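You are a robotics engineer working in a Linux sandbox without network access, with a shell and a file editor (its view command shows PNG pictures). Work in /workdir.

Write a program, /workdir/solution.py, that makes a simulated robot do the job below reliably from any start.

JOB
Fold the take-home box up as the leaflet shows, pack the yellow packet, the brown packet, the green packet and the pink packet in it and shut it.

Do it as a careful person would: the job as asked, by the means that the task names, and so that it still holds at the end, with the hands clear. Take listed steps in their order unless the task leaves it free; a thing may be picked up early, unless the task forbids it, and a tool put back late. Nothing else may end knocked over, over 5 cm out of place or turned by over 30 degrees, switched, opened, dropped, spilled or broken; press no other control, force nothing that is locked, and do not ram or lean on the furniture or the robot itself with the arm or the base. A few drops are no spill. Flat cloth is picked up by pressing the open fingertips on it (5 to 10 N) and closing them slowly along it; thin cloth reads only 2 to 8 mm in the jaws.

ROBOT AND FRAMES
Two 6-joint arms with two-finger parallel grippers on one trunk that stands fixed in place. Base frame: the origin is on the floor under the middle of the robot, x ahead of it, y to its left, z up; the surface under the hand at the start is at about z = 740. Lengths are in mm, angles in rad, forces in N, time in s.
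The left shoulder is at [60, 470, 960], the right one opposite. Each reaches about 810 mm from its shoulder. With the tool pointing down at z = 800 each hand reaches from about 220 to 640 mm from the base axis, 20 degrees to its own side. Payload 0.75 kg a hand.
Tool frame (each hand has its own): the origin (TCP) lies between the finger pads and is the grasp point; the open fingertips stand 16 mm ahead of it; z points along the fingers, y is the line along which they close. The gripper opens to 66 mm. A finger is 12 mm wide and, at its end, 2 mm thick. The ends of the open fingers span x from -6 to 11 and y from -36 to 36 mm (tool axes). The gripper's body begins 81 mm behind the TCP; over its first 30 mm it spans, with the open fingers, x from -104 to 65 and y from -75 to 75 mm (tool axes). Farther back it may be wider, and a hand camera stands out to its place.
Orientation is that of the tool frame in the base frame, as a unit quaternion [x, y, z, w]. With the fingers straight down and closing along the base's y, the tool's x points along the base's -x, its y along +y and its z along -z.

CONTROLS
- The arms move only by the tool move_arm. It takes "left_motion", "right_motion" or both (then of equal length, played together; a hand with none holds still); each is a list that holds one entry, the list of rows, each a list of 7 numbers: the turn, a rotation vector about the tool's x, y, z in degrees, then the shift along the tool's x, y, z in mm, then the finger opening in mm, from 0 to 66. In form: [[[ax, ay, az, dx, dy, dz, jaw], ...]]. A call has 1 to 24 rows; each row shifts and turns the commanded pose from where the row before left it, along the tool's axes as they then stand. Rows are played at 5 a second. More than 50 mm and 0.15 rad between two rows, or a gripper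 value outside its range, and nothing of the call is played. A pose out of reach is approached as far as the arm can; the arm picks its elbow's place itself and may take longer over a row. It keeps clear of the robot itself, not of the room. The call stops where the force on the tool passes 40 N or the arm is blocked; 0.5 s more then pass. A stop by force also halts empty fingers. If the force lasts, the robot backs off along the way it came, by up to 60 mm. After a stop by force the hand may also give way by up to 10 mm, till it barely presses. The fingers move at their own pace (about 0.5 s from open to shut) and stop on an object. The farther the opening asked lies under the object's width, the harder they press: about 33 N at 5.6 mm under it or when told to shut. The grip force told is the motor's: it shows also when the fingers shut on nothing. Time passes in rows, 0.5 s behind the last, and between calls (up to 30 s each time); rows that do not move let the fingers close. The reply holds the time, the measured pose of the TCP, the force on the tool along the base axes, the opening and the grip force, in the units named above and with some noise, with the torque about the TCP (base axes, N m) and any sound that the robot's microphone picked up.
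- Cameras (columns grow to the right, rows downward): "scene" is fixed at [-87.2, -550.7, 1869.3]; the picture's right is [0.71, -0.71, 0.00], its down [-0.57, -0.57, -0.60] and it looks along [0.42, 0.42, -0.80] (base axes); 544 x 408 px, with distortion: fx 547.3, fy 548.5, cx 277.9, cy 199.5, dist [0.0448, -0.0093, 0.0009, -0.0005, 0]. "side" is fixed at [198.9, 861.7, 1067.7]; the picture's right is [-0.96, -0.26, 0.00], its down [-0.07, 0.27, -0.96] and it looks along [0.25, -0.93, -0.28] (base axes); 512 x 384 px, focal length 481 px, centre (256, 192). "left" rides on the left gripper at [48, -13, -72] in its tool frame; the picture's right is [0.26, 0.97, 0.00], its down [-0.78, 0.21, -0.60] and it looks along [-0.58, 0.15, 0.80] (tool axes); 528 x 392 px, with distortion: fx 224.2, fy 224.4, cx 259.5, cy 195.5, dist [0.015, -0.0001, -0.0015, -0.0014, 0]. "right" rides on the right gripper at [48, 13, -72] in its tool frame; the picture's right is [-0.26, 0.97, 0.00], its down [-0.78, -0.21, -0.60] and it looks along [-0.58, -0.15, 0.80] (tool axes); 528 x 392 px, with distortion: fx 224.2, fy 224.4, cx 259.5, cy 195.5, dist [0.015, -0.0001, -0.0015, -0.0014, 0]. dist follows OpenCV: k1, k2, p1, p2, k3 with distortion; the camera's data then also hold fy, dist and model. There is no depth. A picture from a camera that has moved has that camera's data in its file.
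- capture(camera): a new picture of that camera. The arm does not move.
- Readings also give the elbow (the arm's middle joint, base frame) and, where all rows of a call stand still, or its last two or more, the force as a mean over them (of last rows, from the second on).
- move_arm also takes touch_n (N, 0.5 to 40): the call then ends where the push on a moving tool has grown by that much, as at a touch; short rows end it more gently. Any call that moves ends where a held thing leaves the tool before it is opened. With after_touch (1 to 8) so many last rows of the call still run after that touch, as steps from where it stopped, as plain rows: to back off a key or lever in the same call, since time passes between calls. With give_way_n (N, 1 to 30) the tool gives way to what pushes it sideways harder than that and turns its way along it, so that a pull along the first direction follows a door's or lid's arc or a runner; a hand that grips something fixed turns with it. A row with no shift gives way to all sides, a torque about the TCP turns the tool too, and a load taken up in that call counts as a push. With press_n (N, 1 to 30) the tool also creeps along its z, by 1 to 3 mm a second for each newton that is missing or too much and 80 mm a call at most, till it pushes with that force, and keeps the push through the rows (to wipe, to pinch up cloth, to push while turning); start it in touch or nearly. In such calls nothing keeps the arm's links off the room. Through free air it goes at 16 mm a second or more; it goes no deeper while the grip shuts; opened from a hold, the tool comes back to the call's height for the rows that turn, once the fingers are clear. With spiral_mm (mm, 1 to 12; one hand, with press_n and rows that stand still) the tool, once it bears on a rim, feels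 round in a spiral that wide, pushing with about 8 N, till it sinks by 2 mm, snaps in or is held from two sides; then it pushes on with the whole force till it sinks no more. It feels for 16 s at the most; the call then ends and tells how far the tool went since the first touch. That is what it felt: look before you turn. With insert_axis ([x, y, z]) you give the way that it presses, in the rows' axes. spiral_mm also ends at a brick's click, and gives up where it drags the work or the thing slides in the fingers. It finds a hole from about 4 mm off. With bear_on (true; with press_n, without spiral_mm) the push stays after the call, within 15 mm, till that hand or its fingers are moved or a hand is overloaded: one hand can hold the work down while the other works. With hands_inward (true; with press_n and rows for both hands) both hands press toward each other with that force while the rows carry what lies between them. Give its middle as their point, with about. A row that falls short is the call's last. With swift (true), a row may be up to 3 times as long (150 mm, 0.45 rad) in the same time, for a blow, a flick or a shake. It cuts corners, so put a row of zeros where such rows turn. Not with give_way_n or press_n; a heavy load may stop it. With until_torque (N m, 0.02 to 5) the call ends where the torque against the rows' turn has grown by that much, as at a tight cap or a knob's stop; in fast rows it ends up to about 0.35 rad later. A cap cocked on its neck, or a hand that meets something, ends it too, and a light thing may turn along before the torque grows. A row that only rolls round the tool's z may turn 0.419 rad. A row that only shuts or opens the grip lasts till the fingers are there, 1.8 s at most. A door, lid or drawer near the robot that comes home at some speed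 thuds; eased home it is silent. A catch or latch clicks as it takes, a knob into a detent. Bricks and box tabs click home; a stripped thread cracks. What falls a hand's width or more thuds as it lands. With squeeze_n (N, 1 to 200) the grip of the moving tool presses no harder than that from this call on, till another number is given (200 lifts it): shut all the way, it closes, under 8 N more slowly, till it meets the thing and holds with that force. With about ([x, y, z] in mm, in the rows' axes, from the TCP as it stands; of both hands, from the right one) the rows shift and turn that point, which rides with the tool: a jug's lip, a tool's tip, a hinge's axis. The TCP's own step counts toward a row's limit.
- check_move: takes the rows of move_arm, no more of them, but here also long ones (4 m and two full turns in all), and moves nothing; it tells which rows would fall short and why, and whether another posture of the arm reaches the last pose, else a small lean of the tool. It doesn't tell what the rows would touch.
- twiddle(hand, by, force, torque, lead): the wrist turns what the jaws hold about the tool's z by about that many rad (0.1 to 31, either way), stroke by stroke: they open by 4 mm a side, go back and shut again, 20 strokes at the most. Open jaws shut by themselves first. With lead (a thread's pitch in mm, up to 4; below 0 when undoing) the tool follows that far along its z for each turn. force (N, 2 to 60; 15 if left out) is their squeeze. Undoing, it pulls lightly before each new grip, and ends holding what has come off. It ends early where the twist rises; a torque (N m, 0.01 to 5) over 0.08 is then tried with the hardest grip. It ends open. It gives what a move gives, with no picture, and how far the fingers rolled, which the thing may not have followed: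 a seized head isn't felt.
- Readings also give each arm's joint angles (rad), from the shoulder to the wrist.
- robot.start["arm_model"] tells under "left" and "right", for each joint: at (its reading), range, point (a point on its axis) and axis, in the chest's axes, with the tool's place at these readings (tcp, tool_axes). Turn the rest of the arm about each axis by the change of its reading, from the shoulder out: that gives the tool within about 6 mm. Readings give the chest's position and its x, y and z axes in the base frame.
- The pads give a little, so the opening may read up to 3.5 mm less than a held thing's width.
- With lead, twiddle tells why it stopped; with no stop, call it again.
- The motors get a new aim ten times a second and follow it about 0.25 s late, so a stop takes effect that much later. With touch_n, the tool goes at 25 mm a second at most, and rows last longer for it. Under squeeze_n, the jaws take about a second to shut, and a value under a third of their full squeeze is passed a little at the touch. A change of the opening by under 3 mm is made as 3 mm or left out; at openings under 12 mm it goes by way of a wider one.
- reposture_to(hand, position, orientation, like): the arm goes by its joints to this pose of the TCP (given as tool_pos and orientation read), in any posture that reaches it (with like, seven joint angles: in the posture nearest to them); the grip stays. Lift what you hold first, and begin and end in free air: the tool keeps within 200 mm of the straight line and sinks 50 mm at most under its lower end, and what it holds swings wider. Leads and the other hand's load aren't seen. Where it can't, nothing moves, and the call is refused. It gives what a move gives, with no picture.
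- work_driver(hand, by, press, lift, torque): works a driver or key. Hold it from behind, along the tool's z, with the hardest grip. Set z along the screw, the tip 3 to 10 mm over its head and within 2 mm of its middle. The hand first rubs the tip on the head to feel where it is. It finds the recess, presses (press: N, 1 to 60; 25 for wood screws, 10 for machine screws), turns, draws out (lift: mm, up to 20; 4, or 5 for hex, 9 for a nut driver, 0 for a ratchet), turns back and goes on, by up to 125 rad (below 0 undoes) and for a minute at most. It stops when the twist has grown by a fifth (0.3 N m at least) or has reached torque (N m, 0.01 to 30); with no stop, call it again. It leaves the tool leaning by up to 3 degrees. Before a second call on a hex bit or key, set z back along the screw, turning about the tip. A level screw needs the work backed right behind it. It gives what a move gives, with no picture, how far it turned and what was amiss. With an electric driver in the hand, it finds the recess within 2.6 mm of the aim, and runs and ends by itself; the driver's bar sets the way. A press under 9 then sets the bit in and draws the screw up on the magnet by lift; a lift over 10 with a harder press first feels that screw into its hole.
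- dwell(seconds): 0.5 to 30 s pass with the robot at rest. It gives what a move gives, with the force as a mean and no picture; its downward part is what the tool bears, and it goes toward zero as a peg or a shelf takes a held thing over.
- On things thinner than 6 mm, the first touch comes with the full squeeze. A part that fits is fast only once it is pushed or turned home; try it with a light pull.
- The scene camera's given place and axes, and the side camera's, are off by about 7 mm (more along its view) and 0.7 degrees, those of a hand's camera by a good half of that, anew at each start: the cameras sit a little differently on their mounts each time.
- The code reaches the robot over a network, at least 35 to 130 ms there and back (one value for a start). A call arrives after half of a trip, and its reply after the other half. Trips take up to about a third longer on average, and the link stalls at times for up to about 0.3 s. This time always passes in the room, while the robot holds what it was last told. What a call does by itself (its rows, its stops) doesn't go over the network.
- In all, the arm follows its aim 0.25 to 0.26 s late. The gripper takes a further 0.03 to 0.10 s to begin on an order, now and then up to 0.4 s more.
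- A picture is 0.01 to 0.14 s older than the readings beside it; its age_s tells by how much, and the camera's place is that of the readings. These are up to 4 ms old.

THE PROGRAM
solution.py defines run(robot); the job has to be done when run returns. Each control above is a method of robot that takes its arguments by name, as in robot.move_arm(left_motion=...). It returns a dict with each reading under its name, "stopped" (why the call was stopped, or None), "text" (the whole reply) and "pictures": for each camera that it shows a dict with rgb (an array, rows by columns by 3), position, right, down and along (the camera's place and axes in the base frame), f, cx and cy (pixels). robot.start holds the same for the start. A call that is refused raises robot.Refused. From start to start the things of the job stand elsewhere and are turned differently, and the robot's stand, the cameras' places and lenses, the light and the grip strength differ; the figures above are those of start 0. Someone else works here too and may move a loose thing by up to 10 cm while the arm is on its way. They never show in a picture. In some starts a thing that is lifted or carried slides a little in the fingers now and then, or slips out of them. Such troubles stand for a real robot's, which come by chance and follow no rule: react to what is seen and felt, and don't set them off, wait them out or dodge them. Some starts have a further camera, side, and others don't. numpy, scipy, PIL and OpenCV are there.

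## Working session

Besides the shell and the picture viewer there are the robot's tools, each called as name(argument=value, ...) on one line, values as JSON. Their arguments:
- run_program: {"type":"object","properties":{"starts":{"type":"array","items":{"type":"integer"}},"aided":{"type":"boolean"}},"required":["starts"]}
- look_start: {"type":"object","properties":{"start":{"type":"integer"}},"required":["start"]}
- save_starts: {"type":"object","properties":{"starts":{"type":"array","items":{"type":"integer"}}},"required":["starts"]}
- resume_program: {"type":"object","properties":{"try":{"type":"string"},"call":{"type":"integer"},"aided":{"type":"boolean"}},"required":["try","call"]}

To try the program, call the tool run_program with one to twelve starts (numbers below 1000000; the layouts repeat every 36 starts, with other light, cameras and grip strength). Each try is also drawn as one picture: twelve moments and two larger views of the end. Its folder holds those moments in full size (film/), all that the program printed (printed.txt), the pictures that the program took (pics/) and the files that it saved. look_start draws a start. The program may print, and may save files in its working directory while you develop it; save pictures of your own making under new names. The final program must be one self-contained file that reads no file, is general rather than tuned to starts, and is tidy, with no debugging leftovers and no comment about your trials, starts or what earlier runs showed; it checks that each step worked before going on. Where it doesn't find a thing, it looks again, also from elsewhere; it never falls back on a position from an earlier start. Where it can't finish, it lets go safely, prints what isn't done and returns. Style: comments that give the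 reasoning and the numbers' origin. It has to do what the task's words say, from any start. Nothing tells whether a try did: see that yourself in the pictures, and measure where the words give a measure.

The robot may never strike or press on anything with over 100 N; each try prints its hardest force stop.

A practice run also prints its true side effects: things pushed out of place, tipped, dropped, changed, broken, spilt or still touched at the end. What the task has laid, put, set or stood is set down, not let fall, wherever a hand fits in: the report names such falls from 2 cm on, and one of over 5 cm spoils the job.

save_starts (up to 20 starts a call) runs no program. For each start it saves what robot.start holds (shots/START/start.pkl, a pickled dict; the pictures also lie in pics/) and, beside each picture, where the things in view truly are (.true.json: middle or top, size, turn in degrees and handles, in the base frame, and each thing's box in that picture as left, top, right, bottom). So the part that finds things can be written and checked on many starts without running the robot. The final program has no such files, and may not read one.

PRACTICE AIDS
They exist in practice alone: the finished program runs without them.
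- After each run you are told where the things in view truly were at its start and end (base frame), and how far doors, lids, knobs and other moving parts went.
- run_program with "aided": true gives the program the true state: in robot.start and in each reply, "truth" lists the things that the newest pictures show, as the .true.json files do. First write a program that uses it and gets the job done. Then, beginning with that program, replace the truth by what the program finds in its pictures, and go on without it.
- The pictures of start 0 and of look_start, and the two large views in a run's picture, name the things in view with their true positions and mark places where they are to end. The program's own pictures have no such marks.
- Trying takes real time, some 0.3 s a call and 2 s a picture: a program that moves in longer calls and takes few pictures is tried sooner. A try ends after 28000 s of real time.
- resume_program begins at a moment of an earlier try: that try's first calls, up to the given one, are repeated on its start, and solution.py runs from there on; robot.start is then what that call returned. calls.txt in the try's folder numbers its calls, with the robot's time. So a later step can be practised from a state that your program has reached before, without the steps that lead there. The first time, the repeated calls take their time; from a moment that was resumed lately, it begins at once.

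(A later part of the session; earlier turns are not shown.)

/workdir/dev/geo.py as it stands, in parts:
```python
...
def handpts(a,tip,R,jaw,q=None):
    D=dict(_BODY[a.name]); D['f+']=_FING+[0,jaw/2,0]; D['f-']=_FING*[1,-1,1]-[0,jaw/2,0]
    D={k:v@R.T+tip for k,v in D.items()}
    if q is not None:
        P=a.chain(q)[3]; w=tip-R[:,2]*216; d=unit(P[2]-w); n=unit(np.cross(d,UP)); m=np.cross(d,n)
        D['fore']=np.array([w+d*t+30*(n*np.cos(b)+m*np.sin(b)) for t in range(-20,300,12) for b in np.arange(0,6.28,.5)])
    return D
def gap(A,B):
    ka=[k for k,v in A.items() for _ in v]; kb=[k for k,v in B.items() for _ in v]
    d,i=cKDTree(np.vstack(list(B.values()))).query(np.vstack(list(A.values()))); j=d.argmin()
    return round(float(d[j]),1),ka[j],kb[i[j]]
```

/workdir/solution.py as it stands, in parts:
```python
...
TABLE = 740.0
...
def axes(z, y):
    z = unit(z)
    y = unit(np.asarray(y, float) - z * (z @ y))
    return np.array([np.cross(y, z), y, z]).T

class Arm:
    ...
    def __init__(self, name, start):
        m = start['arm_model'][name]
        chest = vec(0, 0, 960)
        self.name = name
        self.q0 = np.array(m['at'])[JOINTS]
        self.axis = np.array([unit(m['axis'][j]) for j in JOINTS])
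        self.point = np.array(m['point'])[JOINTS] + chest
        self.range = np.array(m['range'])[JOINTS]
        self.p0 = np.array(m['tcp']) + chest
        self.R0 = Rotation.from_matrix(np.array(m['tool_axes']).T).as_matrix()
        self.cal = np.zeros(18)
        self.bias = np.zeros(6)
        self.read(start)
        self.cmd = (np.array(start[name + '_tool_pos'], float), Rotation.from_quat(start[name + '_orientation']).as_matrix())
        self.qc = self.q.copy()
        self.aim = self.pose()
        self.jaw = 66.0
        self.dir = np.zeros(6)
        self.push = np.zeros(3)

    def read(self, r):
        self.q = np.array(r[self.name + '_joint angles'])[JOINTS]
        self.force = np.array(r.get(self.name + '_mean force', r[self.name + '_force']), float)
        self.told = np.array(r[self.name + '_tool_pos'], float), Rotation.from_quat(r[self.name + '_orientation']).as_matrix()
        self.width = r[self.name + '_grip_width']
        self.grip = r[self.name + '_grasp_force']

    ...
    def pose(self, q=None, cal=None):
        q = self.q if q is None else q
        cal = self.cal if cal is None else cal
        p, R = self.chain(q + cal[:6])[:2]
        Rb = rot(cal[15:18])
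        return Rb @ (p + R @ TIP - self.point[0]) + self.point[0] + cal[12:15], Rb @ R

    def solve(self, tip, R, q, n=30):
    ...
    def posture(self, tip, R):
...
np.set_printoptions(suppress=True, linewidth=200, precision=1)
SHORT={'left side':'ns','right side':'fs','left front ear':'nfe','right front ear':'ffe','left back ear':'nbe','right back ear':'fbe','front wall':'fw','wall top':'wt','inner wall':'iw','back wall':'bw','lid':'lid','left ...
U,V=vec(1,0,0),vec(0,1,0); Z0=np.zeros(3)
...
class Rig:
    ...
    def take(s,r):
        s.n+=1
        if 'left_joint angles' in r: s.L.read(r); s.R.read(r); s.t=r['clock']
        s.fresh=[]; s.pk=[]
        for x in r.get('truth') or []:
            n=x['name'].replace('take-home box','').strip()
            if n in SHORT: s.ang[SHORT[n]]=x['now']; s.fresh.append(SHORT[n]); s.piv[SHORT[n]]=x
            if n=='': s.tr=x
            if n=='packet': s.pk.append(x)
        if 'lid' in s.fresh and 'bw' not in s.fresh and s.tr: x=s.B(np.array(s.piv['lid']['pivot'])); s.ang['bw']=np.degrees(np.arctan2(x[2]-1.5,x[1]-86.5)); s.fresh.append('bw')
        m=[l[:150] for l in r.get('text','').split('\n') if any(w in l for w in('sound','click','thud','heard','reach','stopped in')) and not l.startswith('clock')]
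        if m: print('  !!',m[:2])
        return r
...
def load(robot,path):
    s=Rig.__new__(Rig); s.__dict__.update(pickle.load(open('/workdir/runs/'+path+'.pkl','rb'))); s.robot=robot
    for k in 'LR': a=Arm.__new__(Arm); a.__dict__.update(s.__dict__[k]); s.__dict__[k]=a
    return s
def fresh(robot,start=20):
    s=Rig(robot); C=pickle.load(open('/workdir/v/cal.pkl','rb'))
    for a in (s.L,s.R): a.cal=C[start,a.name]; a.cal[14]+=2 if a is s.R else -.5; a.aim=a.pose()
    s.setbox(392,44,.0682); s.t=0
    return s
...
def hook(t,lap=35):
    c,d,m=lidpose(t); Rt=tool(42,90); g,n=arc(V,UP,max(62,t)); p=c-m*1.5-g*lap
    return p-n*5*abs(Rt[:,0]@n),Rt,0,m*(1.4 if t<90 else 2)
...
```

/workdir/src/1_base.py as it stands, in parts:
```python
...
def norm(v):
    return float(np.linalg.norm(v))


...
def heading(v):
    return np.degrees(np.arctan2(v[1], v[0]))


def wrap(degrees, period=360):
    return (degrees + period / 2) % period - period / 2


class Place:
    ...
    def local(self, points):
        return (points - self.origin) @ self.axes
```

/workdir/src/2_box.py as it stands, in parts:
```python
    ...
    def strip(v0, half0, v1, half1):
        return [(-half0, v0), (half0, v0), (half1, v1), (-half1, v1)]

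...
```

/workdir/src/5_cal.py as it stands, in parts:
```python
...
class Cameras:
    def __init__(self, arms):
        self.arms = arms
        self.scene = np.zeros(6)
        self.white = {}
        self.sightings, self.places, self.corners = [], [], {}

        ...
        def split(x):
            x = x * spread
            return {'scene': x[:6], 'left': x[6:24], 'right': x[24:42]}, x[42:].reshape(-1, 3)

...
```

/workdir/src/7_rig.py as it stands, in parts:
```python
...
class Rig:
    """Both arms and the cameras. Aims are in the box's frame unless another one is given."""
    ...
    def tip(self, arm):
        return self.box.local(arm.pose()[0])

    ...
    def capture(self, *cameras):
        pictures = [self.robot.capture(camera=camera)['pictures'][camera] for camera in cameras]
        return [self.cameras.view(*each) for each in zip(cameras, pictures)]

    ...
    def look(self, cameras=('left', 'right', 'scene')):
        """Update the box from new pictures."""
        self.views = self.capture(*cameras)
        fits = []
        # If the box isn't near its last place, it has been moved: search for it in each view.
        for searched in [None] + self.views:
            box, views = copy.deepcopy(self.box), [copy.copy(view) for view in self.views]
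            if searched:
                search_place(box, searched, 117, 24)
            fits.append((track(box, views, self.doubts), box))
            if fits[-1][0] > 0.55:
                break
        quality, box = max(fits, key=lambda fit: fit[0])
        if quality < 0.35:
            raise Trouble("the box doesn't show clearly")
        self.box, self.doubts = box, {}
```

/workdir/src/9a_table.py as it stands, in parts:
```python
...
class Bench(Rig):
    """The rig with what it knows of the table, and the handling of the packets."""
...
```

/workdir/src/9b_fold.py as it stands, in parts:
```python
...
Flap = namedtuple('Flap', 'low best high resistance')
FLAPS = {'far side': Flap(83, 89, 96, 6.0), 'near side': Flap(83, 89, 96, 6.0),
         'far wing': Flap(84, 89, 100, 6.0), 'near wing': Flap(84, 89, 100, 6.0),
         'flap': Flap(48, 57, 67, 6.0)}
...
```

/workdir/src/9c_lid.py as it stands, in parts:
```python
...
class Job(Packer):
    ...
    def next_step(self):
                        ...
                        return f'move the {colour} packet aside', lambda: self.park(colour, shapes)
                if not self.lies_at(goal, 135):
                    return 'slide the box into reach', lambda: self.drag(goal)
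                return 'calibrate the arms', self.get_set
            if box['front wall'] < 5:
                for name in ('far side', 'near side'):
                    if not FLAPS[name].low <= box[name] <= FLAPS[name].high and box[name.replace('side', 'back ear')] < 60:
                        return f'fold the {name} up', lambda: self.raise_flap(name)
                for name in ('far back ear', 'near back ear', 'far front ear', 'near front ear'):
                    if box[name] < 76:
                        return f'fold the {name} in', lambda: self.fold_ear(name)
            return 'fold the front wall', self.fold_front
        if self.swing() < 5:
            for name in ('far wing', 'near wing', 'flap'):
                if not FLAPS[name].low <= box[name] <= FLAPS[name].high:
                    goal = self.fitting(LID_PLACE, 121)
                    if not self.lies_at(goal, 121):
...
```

```bash
cd /workdir && cat > dev/hook.py <<'EOF'


# ================================================================== DEV HOOK (never shipped)
import pickle, glob, time, os, traceback
from scipy.spatial import cKDTree
np.set_printoptions(suppress=True, linewidth=220, precision=1)
exec(open('/workdir/dev/geo.py').read())
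CFG = dict(OVERRIDE=False, STOP=None, RUN=None, MOVES=True)
exec(open('/workdir/dev/cfg.py').read()) if 'CFGTEXT' not in globals() else exec(CFGTEXT)
TRUE = {'left side':'near side','right side':'far side','left front ear':'near front ear','right front ear':'far front ear','left back ear':'near back ear','right back ear':'far back ear','front wall':'front wall','wall top':'wall top','inner wall':'inner wall','back wall':'back wall','lid':'lid','left lid wing':'near wing','right lid wing':'far wing','lid flap':'flap'}
def short(n): return ''.join(w[0] for w in n.split()) + ('g' if 'wing' in n else 'l' if n == 'flap' else '')
_LOG = open('log.txt', 'w')
def log(*a): print(*a, file=_LOG, flush=True)
def fmt(v, d=0): return '[' + ' '.join(f'{x:.{d}f}' for x in np.ravel(v)) + ']'
class Spy:
    def __init__(s, robot):
        s.r = robot; s.n = 0; s.start = robot.start; s.Refused = robot.Refused; s.t = robot.start.get('clock', 0)
        s.parts = {}; s.fresh = {}; s.packets = []; s.job = None; s.last = None; s.tbox = None
    def take(s, r):
        s.t = r.get('clock', s.t); s.last = r
        for x in r.get('truth') or []:
            n = x['name'].replace('take-home box', '').strip()
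            if n in TRUE: s.parts[TRUE[n]] = x; s.fresh[TRUE[n]] = s.n
            if n == '': s.tbox = x
            if n == 'packet':
                s.packets = [p for p in s.packets if p[0] >= s.n - 3 and norm(np.subtract(p[1]['centre'], x['centre'])) > 6] + [(s.n, x)]
        m = [l[:200] for l in r.get('text', '').split('\n') if any(w in l for w in ('sound', 'click', 'thud', 'heard', 'reach', 'stopped in')) and not l.startswith('clock')]
        if m or r.get('stopped'): log('     !!', s.n, r.get('stopped'), m[:2])
        return r
    def truebox(s, age=3):
        if not s.tbox: return None
        P = {k: v for k, v in s.parts.items() if s.fresh[k] >= s.n - age}
        ys = [heading(np.subtract(P['far ' + k]['pivot'], P['near ' + k]['pivot'])) for k in ('side', 'wing') if 'far ' + k in P and 'near ' + k in P]
        b = Box(*s.tbox['centre'][:2], np.mean(ys) if ys else s.tbox['yaw'])
        for k, v in s.parts.items(): b[k] = v['now']
        if 'lid' in P and 'back wall' not in P:
            x = b.local(np.array(P['lid']['pivot'])); b['back wall'] = heading([x[1] - 86.5, x[2] - 1.5]); P['back wall'] = 0
        b.fresh = list(P); b.tilt = s.tbox['tilt']
        return b
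    def line(s, age=0):
        b = s.truebox(age)
        if b is None: return ''
        return 'T%s%s ' % (fmt(b.pose), '/%d' % b.tilt if b.tilt else '') + ' '.join(f'{short(k)}={b[k]:.0f}' for k in NAMES if k in b.fresh and abs(b[k]) >= 1)
    def __getattr__(s, name):
        f = getattr(s.r, name)
        def call(**kw):
            s.n += 1
            r = s.take(f(**kw))
            if name == 'capture': r['pictures'][kw['camera']]['call'] = s.n
            return r
        return call
_note = Rig.note
def note(self, reply):
    _note(self, reply)
    if CFG['MOVES'] and self.box is not None:
        import sys
        f = sys._getframe(1); names = []
        while f and len(names) < 1:
            if f.f_code.co_name not in ('play', 'go', 'fly', 'wait', 'rise', 'note', 'play_', '<lambda>'): names.append(f'{f.f_code.co_name}:{f.f_lineno}')
            f = f.f_back
        s = self.robot
        log(f'   {s.n:3d} {s.t:4.0f} {names[0]:20s}', *[f"{a.name[0].upper()}{fmt(self.tip(a))}d{fmt(self.box.axes.T @ (a.pose()[0] - a.aim.tip))}F{fmt(self.box.axes.T @ reply[a.name + '_force'])}w{a.width:.0f}" for a in (self.left, self.right) if self.tip(a)[2] < 200], s.line())
Rig.note = note
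_play = Rig.play
def play_(self, paths, **kw):
    g = (99,)
    for i in range(max(len(p) for p in paths.values())):
        H = [handpts(a, *(paths[a][min(i, len(paths[a]) - 1)][:3] if a in paths else (*a.pose(), a.width))) for a in (self.left, self.right)] if i % 2 == 0 else None
        if H and np.linalg.norm(H[0]['rail'][0] - H[1]['rail'][0]) < 300: g = min(g, gap(*H) + (i,))
    if g[0] < 10: log('     GAP', self.robot.n + 1, g)
    for a, p in paths.items():
        miss = a.solve(p[-1], a.posture(p[-1])[0])[1]
        if miss > 2: log('     MISS', self.robot.n + 1, a.name, round(miss), fmt(p[-1].tip))
    return _play(self, paths, **kw)
Rig.play = play_
_cview = Cameras.view
def cview(self, camera, picture):
    v = _cview(self, camera, picture); v.call = picture.get('call', 0); return v
Cameras.view = cview
def vrec(v): return dict(camera=v.camera, call=v.call, position=v.position, axes=v.axes, white=v.white, told=v.told)
_look = Rig.look
def look_(self, *a, **kw):
    s = self.robot; prior, doubts = copy.deepcopy(self.box), dict(self.doubts); t0 = time.process_time(); err = None
    try: out = _look(self, *a, **kw)
    except Trouble as e: err = e
    b = s.truebox()
    msg = ' '.join(f'{short(k)}={self.box[k]:.0f}' + (('' if abs(self.box[k] - b[k]) < 2.5 else f'({b[k]:.0f})' + ('*' if abs(self.box[k] - b[k]) > 7 else '')) if b and k in b.fresh else '?' * bool(b)) for k in NAMES if abs(self.box[k]) >= 1 or b and abs(b[k]) >= 2)
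    log(f'  LOOK {s.n} q={getattr(self, "quality", 0):.2f} cpu{time.process_time() - t0:.1f}', fmt(self.box.pose, 1), 'err' + fmt(self.box.pose - b.pose, 1) if b else '', msg, err or '')
    pickle.dump(dict(prior=(prior.pose, prior.angles), doubts=doubts, views=[vrec(v) for v in self.views], got=(self.box.pose, self.box.angles), truth=b and (b.pose, b.angles, b.fresh),
                     hands=[(a.pose(), a.width) for a in (self.left, self.right)], packed=dict(getattr(self, 'packed', {})), packets=dict(getattr(self, 'packets', {}))), open(f'look_{s.n:03d}.pkl', 'wb'))
    if CFG['OVERRIDE'] and b:
        if err or norm((self.box.pose - b.pose)[:2]) > 4: self.box.pose = b.pose
        for k in b.fresh: self.box[k] = b[k] if abs(b[k]) > 1 else 0
        self.doubts = {}
    elif err: raise err
    else: return out
Rig.look = look_
def plain(x):
    if isinstance(x, (Arm, Cameras, Box, View)): return {'__c': type(x).__name__, **{k: plain(v) for k, v in x.__dict__.items() if k not in ('tone', 'clear', 'arms')}}
    if isinstance(x, tuple) and hasattr(x, '_fields'): return {'__t': type(x).__name__, 'v': [plain(v) for v in x]}
    if type(x) in (list, tuple): return type(x)(plain(v) for v in x)
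    if type(x) is dict: return {k: plain(v) for k, v in x.items()}
    return x
def unplain(x):
    if type(x) is dict and '__c' in x:
        o = object.__new__(globals()[x['__c']]); o.__dict__.update({k: unplain(v) for k, v in x.items() if k != '__c'}); return o
    if type(x) is dict and '__t' in x: return globals()[x['__t']](*[unplain(v) for v in x['v']])
    if type(x) in (list, tuple): return type(x)(unplain(v) for v in x)
    if type(x) is dict: return {k: unplain(v) for k, v in x.items()}
    return x
def save(job):
    s = job.robot
    pickle.dump(dict(job=plain({k: v for k, v in job.__dict__.items() if k not in ('robot', 'views')}), spy={k: v for k, v in s.__dict__.items() if k not in ('r', 'start', 'Refused', 'job', 'last')}, start0=s.start0), open(f'job_{s.n:03d}.pkl', 'wb'))
_next = Job.next_step
def next_(self):
    step = _next(self); s = self.robot
    log(f'STEP call {s.n} t{s.t:.0f}', step and step[0], '|', s.line(3))
    s.steps.append(step and step[0])
    save(self)
    if step and CFG['STOP'] and any(w in step[0] for w in CFG['STOP'].split('|')) and len(s.steps) > s.first: raise SystemExit
    if step and sum(x == step[0] for x in s.steps[s.first - 1:]) > CFG.get('MAX', 5): print('too many'); raise SystemExit
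    return step
Job.next_step = next_
_survey = Bench.survey
def survey_(self):
    _survey(self); s = self.robot; b = s.truebox(9)
    log('  SURVEY', fmt(self.box.pose, 1), b and fmt(self.box.pose - b.pose, 1), 'table', fmt(self.table), 'leaflet', fmt(self.leaflet), {k: fmt(v) for k, v in self.packets.items()}, 'sightings', len(self.cameras.sightings))
Bench.survey = survey_
_fp = find_packet
def find_packet(colour, views, *a, **kw):
    r = _fp(colour, views, *a, **kw); P = [p[1] for p in SPY.packets]
    t = min(P, key=lambda p: norm(np.subtract(p['centre'][:2], r[0][:2]))) if P else None
    log('  PACKET', SPY.n, colour, fmt(r[0]), '%.2f' % r[1], t and 'err%s z%.0f tilt%d' % (fmt([*(r[0][:2] - t['centre'][:2]), wrap(r[0][2] - t['yaw'], 180)]), t['centre'][2] - TABLE, t['tilt']))
    return r
_print = print
def print(*a, **kw):
    if 'file' not in kw: _print('>>', *a, file=_LOG, flush=True)
    _print(*a, **kw)
_Job, _run = Job, run
def run(robot):
    global SPY, Job
    SPY = s = Spy(robot); s.steps = []; s.first = 1
    if 'arm_model' not in robot.start:
        now = np.array(robot.start.get('left_joint angles', [0] * 7))
        files = sorted(glob.glob(f"/workdir/runs/{CFG['RUN']}/job_{CFG['CALL']:03d}.pkl"))
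        d = pickle.load(open(files[0], 'rb')); s.__dict__.update(d['spy']); s.start = d['start0']; s.first = len(s.steps); s.steps.pop()
        job = _Job(s); job.__dict__.update(unplain(d['job'])); job.cameras.arms = {'left': job.left, 'right': job.right}
        job.tries.clear()
        Job = lambda robot: job
        if CFG.get('PRE'): exec(CFG['PRE'], globals(), dict(job=job))
    else: s.start0 = {k: v for k, v in robot.start.items() if k not in ('pictures', 'truth')}
    try: _run(s)
    except SystemExit: print('STOPPED by hook')
    except Exception: print(traceback.format_exc())
    print(f'calls {s.n} t{s.t:.0f} steps {len(s.steps)} last: {s.steps[-1]} |', s.line(10**6))
EOF
cat > b.sh <<'EOF'
#!/bin/bash
# dev build: sh b.sh "OVERRIDE=True,STOP='pack'"     clean build: sh b.sh clean
cd /workdir
if [ "$1" = clean ]; then cat src/*.py > solution.py; else { cat src/*.py; echo; echo "CFGTEXT = '''CFG.update(dict($1))''' "; cat dev/hook.py; } > solution.py; fi
python3 -m py_compile solution.py && echo built
EOF
sed -i "s/^exec(open('\/workdir\/dev\/cfg.py').*/exec(CFGTEXT)/" dev/hook.py
sed -i 's/        self.box, self.doubts = box, {}/        self.box, self.doubts, self.quality = box, {}, quality/' src/7_rig.py
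sh b.sh "OVERRIDE=True,STOP='ear'"
```

```text
built
```

run_program(starts=[20], aided=true)

```text
start 20: the program ran to its end; ended at 167 s after 106 calls; force stops 0; side effects: take home box is still touched; picture: runs/048_start20/film.png
truly, at the start (base frame, mm): take-home box middle [392.0, 44.0, 741.0], turned 4.0 degrees; packet middle [287.0, -279.0, 752.0], turned 111.0 degrees; take-home box inside top [392.0, 46.0, 743.0], turned 4.0 degrees; packet middle [634.0, -286.0, 752.0], turned 125.0 degrees; packet middle [405.0, -251.0, 752.0], turned 139.0 degrees; packet middle [524.0, -243.0, 752.0], turned -102.0 degrees; take-home box left side middle [279.0, 36.0, 741.0], turned to 0.0 degrees (shut 90.0, open 0.0); take-home box back wall middle [385.0, 152.0, 741.0], turned to -0.0 degrees (shut 90.0, open 0.0); take-home box left back ear middle [272.0, 144.0, 741.0], turned to 0.0 degrees (shut 90.0, open 0.0); take-home box inner wall middle [403.0, -113.0, 741.0], turned to 0.0 degrees (shut 90.0, open 0.0); take-home box front wall middle [400.0, -64.0, 741.0], turned to -0.0 degrees (shut 90.0, open 0.0); take-home box left front ear middle [287.0, -74.0, 741.0], turned to -0.0 degrees (shut 90.0, open 0.0); take-home box right side middle [505.0, 52.0, 741.0], turned to 0.0 degrees (shut 90.0, open 0.0); take-home box wall top middle [401.0, -89.0, 741.0], turned to -0.0 degrees (shut 90.0, open 0.0); take-home box right back ear middle [498.0, 159.0, 741.0], turned to 0.0 degrees (shut 90.0, open 0.0); take-home box lid middle [378.0, 255.0, 741.0], turned to 0.0 degrees (shut 90.0, open 0.0)
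truly, at the end (base frame, mm): take-home box middle [378.0, 0.0, 741.0], turned 1.0 degrees; packet middle [287.0, -279.0, 752.0], turned 111.0 degrees; take-home box inside top [378.0, 2.0, 743.0], turned 1.0 degrees; packet middle [634.0, -286.0, 752.0], turned 125.0 degrees; packet middle [399.0, -252.0, 752.0], turned 166.0 degrees; packet middle [524.0, -243.0, 752.0], turned -102.0 degrees; take-home box right side middle [468.0, 2.0, 763.0], turned to 92.5 degrees (shut 90.0, open 0.0); take-home box front wall middle [380.0, -108.0, 741.0], turned to 0.0 degrees (shut 90.0, open 0.0); take-home box left side middle [265.0, -1.0, 742.0], turned to 0.2 degrees (shut 90.0, open 0.0); take-home box wall top middle [380.0, -133.0, 742.0], turned to -0.0 degrees (shut 90.0, open 0.0); take-home box back wall middle [376.0, 109.0, 742.0], turned to 0.1 degrees (shut 90.0, open 0.0); take-home box right front ear middle [488.0, -101.0, 764.0], turned to -41.2 degrees (shut 90.0, open 0.0); take-home box right back ear middle [483.0, 104.0, 764.0], turned to -41.1 degrees (shut 90.0, open 0.0); take-home box inner wall middle [381.0, -157.0, 742.0], turned to -0.0 degrees (shut 90.0, open 0.0); take-home box left front ear middle [267.0, -112.0, 742.0], turned to -0.0 degrees (shut 90.0, open 0.0); take-home box lid middle [374.0, 212.0, 742.0], turned to -0.1 degrees (shut 90.0, open 0.0)
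truly, parts that move: take-home box left side turns from 90 (shut) to 0 (open) degrees: 0 at the start, 0 to 0.3 on the way, 0.2 at the end; take-home box back wall turns from 90 (shut) to 0 (open) degrees: -0 at the start, -0 to 0.2 on the way, 0.1 at the end; take-home box left back ear turns from 90 (shut) to 0 (open) degrees: 0 at the start, 0 to 0.4 on the way, 0.4 at the end; take-home box inner wall turns from 90 (shut) to 0 (open) degrees: 0 at the start, 0 to 0 on the way, -0 at the end; take-home box front wall turns from 90 (shut) to 0 (open) degrees: -0 at the start, -0 to -0 on the way, 0 at the end; take-home box left front ear turns from 90 (shut) to 0 (open) degrees: -0 at the start, -0 to -0 on the way, -0 at the end; take-home box right side turns from 90 (shut) to 0 (open) degrees: 0 at the start, 0 to 161 on the way, 92.5 at the end; take-home box wall top turns from 90 (shut) to 0 (open) degrees: -0 at the start, -0 to -0 on the way, -0 at the end
STOPPED by hook
calls 106 t167 steps 7 last: fold the near side up | T[378 0 1] fs=92 ffe=-41 fbe=-41
```

```bash
cd /workdir && cut -c1-230 runs/048_start20/log.txt
```

```text
STEP call 0 t0 find the things | 
     5   11 calibrate:1266       T[392 44 4] 
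     6   12 calibrate:1266       T[392 44 4] 
     9   17 calibrate:1266       L[-62 189 175]d[1 -1 1]F[4 -3 -0]w66 R[-21 -157 198]d[2 -0 3]F[5 3 -0]w66 T[392 44 4] 
    10   18 calibrate:1266       L[-62 189 175]d[1 -1 1]F[3 -2 -1]w66 R[-23 -156 197]d[1 1 2]F[4 2 0]w66 T[392 44 4] 
    13   23 calibrate:1266       R[-79 -131 172]d[0 0 1]F[1 3 0]w66 T[392 44 4] 
  PACKET 16 yellow [286 -281 110] 0.98 err[-1 -2 -1] z12 tilt0
  PACKET 16 brown [630 -290 124] 0.57 err[-4 -4 -1] z12 tilt0
  PACKET 16 green [403 -253 139] 0.94 err[-2 -2 0] z12 tilt0
  PACKET 16 pink [523 -245 78] 0.97 err[-1 -2 -0] z12 tilt0
  SURVEY [391.2 40.1 3.6] [-0.8 -3.9 -0.3] table [203 -430] leaflet [580 75 6] {'yellow': '[286 -281 110]', 'brown': '[630 -290 124]', 'green': '[403 -253 139]', 'pink': '[523 -245 78]'} sightings 9
STEP call 16 t23 move the green packet aside | T[392 44 4] 
    17   28 stand_by:1236        R[-68 -127 168]d[-0 -1 -0]F[1 0 1]w66 T[392 44 4] 
    18   33 travel:1324          R[-16 -285 130]d[-1 0 -2]F[-3 -3 -0]w66 T[392 44 4] 
  PACKET 19 green [405 -254 139] 0.80 err[-0 -3 0] z12 tilt0
    20   34 travel:1324          R[-5 -293 65]d[0 1 2]F[1 0 2]w66 T[392 44 4] 
  PACKET 21 green [399 -307 138] 0.36 err[2 0 1] z12 tilt0
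    22   36 stand_by:1233        R[-6 -296 107]d[-1 -2 -3]F[1 1 -3]w66 T[392 44 4] 
    23   41 stand_by:1236        R[-1 -300 162]d[-4 7 -59]F[3 2 -2]w66 T[392 44 4] 
    24   47 stand_by:1236        T[392 44 4] 
    25   48 stand_by:1236        T[392 44 4] 
  PACKET 28 yellow [285 -282 112] 0.97 err[-2 -3 1] z12 tilt0
  PACKET 28 brown [630 -290 124] 0.44 err[-4 -4 -1] z12 tilt0
  PACKET 28 green [391 -342 136] 0.90 err[-2 -3 -0] z12 tilt0
  PACKET 28 pink [522 -246 77] 0.93 err[-2 -3 -1] z12 tilt0
    29   54 travel:1324          R[-13 -336 180]d[19 35 48]F[1 0 2]w66 T[392 44 4] 
    30   59 travel:1324          R[-29 -366 139]d[3 6 7]F[5 2 0]w66 T[392 44 4] 
    31   61 travel:1324          R[-32 -371 132]d[0 1 0]F[3 2 0]w66 T[392 44 4] 
  PACKET 32 green [393 -342 135] 0.80 err[0 -3 -1] z12 tilt0
    33   62 travel:1324          R[-22 -381 63]d[1 0 0]F[1 0 2]w66 T[392 44 4] 
  PACKET 34 green [395 -345 135] 0.72 err[2 -6 -1] z12 tilt0
    35   63 travel:1324          R[-19 -385 43]d[2 -0 0]F[2 1 2]w54 T[392 44 4] 
    36   65 carry:1366           R[-21 -385 13]d[-0 -0 -0]F[2 1 2]w54 T[392 44 4] 
    37   67 carry:1368           R[-22 -384 13]d[-1 1 0]F[-2 -1 1]w29 T[392 44 4] 
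    38   68 carry:1373           R[-23 -385 47]d[-2 -0 -3]F[0 -1 -3]w29 T[392 44 4] 
    39   70 travel:1324          R[-13 -294 49]d[-3 0 -1]F[-3 -3 0]w29 T[392 44 4] 
    41   71 carry:1378           R[-8 -293 44]d[1 1 1]F[-2 -0 1]w29 T[392 44 4] 
    42   72 carry:1379           R[-9 -296 15]d[0 -1 1]F[1 0 2]w29 T[392 44 4] 
    43   74 let_go:1406          R[-10 -295 15]d[-0 -1 1]F[-1 -0 2]w36 T[392 44 4] 
    44   75 let_go:1408          R[-10 -296 78]d[-1 -1 -2]F[-1 0 -3]w36 T[392 44 4] 
STEP call 44 t75 slide the box into reach | T[392 44 4] 
    45   76 stand_by:1233        R[-11 -295 109]d[-1 -1 -1]F[-1 -0 -4]w36 T[392 44 4] 
    46   82 stand_by:1236        R[-5 -302 155]d[-8 5 -66]F[1 0 -2]w48 T[392 44 4] 
    47   87 stand_by:1236        T[392 44 4] 
    48   90 stand_by:1236        T[392 44 4] 
    49   95 drag:1435            L[-1 73 126]d[-1 -2 6]F[-4 4 -0]w66 T[392 44 4] 
    50   96 drag:1435            L[-1 72 125]d[-1 -3 5]F[-3 5 0]w66 T[392 44 4] 
  LOOK 53 q=0.88 cpu0.2 [391.3 39.6 3.5] err[-0.7 -4.4 -0.3]  
    54   97 hold:1032            L[4 73 96]d[-0 -2 2]F[-1 -1 2]w66 T[392 44 4] 
    55   99 hold:1033            L[5 73 18]d[0 -2 1]F[0 -1 2]w66 T[392 44 4] 
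    56  100 hold:1034            L[4 76 5]d[-1 1 0]F[2 -1 20]w66 T[392 44 4] 
    57  103 drag:1446            L[2 75 5]d[-2 0 0]F[-2 11 18]w66 T[381 4 0] 
    58  105 drag:1447            L[3 75 140]d[-2 -0 0]F[-0 1 -2]w66 T[381 2 0] 
  LOOK 61 q=0.88 cpu0.2 [379.2 -1.9 -0.1] err[-1.8 -3.9 -0.4]  
STEP call 61 t105 calibrate the arms | T[381 2 0] 
    62  108 calibrate:1266       L[-41 251 104]d[-1 -1 -1]F[3 -3 -1]w66 R[-1 -73 91]d[-0 -0 0]F[-3 -4 2]w66 T[381 2 0] 
    65  113 calibrate:1266       L[-2 168 124]d[0 1 -1]F[-4 4 0]w66 R[-28 -91 99]d[0 0 0]F[5 5 -2]w66 T[381 2 0] 
    68  116 calibrate:1266       L[1 125 96]d[1 1 0]F[4 -3 -1]w66 R[-6 -137 134]d[-0 -1 -0]F[-5 -5 -1]w66 T[381 2 0] 
STEP call 71 t116 fold the far side up | T[381 2 0] 
    72  119 raise_flap:1597      L[0 130 132]d[0 -0 1]F[3 -2 -2]w66 R[-3 -134 134]d[0 -0 -1]F[-3 -3 -0]w66 T[381 2 0] 
    73  121 hold:1032            L[-0 131 133]d[-0 0 1]F[3 -2 -3]w66 R[6 1 96]d[1 2 1]F[-3 -2 2]w32 T[381 2 0] 
    74  123 hold:1033            L[-1 131 132]d[-1 0 0]F[3 -3 -2]w66 R[8 0 19]d[4 1 1]F[-5 -4 2]w0 T[381 2 0] 
    75  125 hold:1034            L[-0 131 133]d[-0 1 1]F[3 -1 -1]w66 R[3 -0 5]d[-1 1 -1]F[8 8 17]w0 T[380 2 0] 
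  LOOK 78 q=0.80 cpu0.2 [377.5 -1.9 0.2] err[-2.5 -3.9 -0.1]  
    79  128 prise:1493           L[110 10 75]d[-0 0 -1]F[-7 6 1]w66 R[1 -3 5]d[-2 0 -1]F[6 8 18]w0 T[380 2 0] 
    80  130 prise:1494           L[112 7 17]d[1 -2 1]F[-1 0 2]w66 R[2 -3 5]d[-1 0 -1]F[7 8 18]w0 T[380 1 0] 
    81  131 prise:1495           L[109 11 9]d[-2 1 2]F[-9 7 7]w66 R[1 -4 4]d[-2 -0 -1]F[6 8 17]w0 T[380 1 0] 
    82  133 prise:1504           L[106 12 9]d[3 2 1]F[9 0 11]w66 R[1 -4 4]d[-2 -0 -1]F[6 7 20]w0 T[380 1 0] 
    83  134 prise:1505           L[99 11 10]d[-3 1 2]F[20 0 11]w66 R[1 -4 4]d[-2 -0 -2]F[-3 3 20]w0 T[380 1 0] 
    84  138 prise:1510           L[88 12 38]d[-6 2 2]F[19 -2 2]w66 R[1 -4 5]d[-2 0 -1]F[-8 1 20]w0 T[379 1 1] fs=42
    85  140 prise:1519           L[87 11 38]d[-6 1 2]F[17 -2 3]w66 R[1 -4 5]d[-2 0 -1]F[-7 2 22]w0 T[379 1 1] fs=42
    86  141 prise:1520           L[113 12 45]d[0 2 -1]F[-7 6 1]w66 R[1 -4 5]d[-2 0 -1]F[3 3 20]w0 T[379 1 1] fs=18
    87  142 watch:1241           L[113 11 76]d[-0 1 1]F[4 -3 -1]w66 R[1 -4 5]d[-2 -0 -1]F[4 4 20]w0 T[379 1 1] fs=18
    88  145 watch:1242           L[-2 94 114]d[-2 2 0]F[5 -3 -2]w66 R[0 -4 5]d[-3 -0 -1]F[5 5 19]w0 T[379 1 1] fs=18
  LOOK 91 q=0.86 cpu0.2 [376.2 -1.7 0.4] err[-2.8 -2.7 -0.3] fs=16 
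STEP call 91 t145 fold the far side up | T[379 1 1] fs=18
    92  148 bend:1546            L[109 31 69]d[-1 0 -1]F[-6 4 1]w66 R[4 -0 5]d[-3 -0 -1]F[5 4 19]w0 T[379 1 1] fs=18
    93  150 bend:1547            L[108 30 9]d[1 -0 -0]F[-5 5 2]w66 R[5 0 6]d[-2 -0 -0]F[4 5 19]w0 T[379 1 1] fs=18
    94  151 bend:1548            L[99 25 9]d[-2 -5 -0]F[15 -5 4]w66 R[5 -0 5]d[-2 -0 -0]F[-1 6 19]w0 T[379 1 1] fs=17
    95  155 bend:1552            L[59 30 30]d[1 -4 5]F[9 -5 4]w17 R[4 -1 5]d[-3 -1 -1]F[-0 7 18]w0 T[379 1 1] fs=136 ffe=-3 fbe=-3
    96  156 bend:1562            L[59 30 29]d[7 -5 11]F[4 -3 9]w17 R[4 -1 5]d[-3 -1 -1]F[-1 8 17]w0 T[379 1 0] fs=139 ffe=-10 fbe=-10
    97  157 bend:1562            L[58 30 27]d[5 -4 9]F[12 -6 11]w18 R[4 -1 5]d[-3 -1 -1]F[-0 8 18]w0 T[379 1 0] fs=143 ffe=-18 fbe=-18
    98  158 bend:1562            L[56 30 25]d[3 -5 7]F[13 -7 13]w18 R[4 -1 5]d[-3 -1 -1]F[-1 4 19]w0 T[379 1 1] fs=146 ffe=-26 fbe=-26
    99  159 bend:1562            L[54 30 24]d[2 -5 6]F[16 -11 13]w19 R[4 -1 5]d[-3 -1 -1]F[-2 6 18]w0 T[379 0 1] fs=150 ffe=-38 fbe=-38
   100  160 bend:1562            L[51 32 19]d[-2 -3 2]F[16 -9 16]w19 R[4 -1 5]d[-3 -1 -1]F[-3 5 18]w0 T[378 1 1] fs=160 ffe=-75 fbe=-75
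   101  162 bend:1565            L[49 33 18]d[-3 -2 0]F[16 -8 20]w19 R[3 -1 4]d[-4 -1 -2]F[-3 4 20]w0 T[378 0 1] fs=161 ffe=-79 fbe=-78
   102  165 bend:1569            L[99 32 83]d[4 -2 4]F[-0 -0 -3]w16 R[3 -1 5]d[-3 -1 -1]F[3 4 19]w0 T[378 0 1] fs=92 ffe=-41 fbe=-41
   103  167 watch:1242           L[4 91 118]d[4 -1 4]F[5 -2 -1]w66 R[4 -1 5]d[-3 -1 -1]F[4 3 19]w0 T[378 0 1] fs=92 ffe=-41 fbe=-41
  LOOK 106 q=0.84 cpu0.6 [375.3 -2.6 0.9] err[-2.7 -2.6 -0.0] fs=92 ffe=-42 fbe=-42 
STEP call 106 t167 fold the near side up | T[378 0 1] fs=92 ffe=-41 fbe=-41
>> STOPPED by hook
>> calls 106 t167 steps 7 last: fold the near side up | T[378 0 1] fs=92 ffe=-41 fbe=-41
```

```bash
cd /workdir && python3 - <<'EOF'
import re
s=open('dev/hook.py').read()
s=s.replace("norm((self.box.pose - b.pose)[:2]) > 4:","norm((self.box.pose - b.pose)[:2]) > 12:")
open('dev/hook.py','w').write(s)
EOF
sh b.sh "MAX=5"
```

```text
built
```

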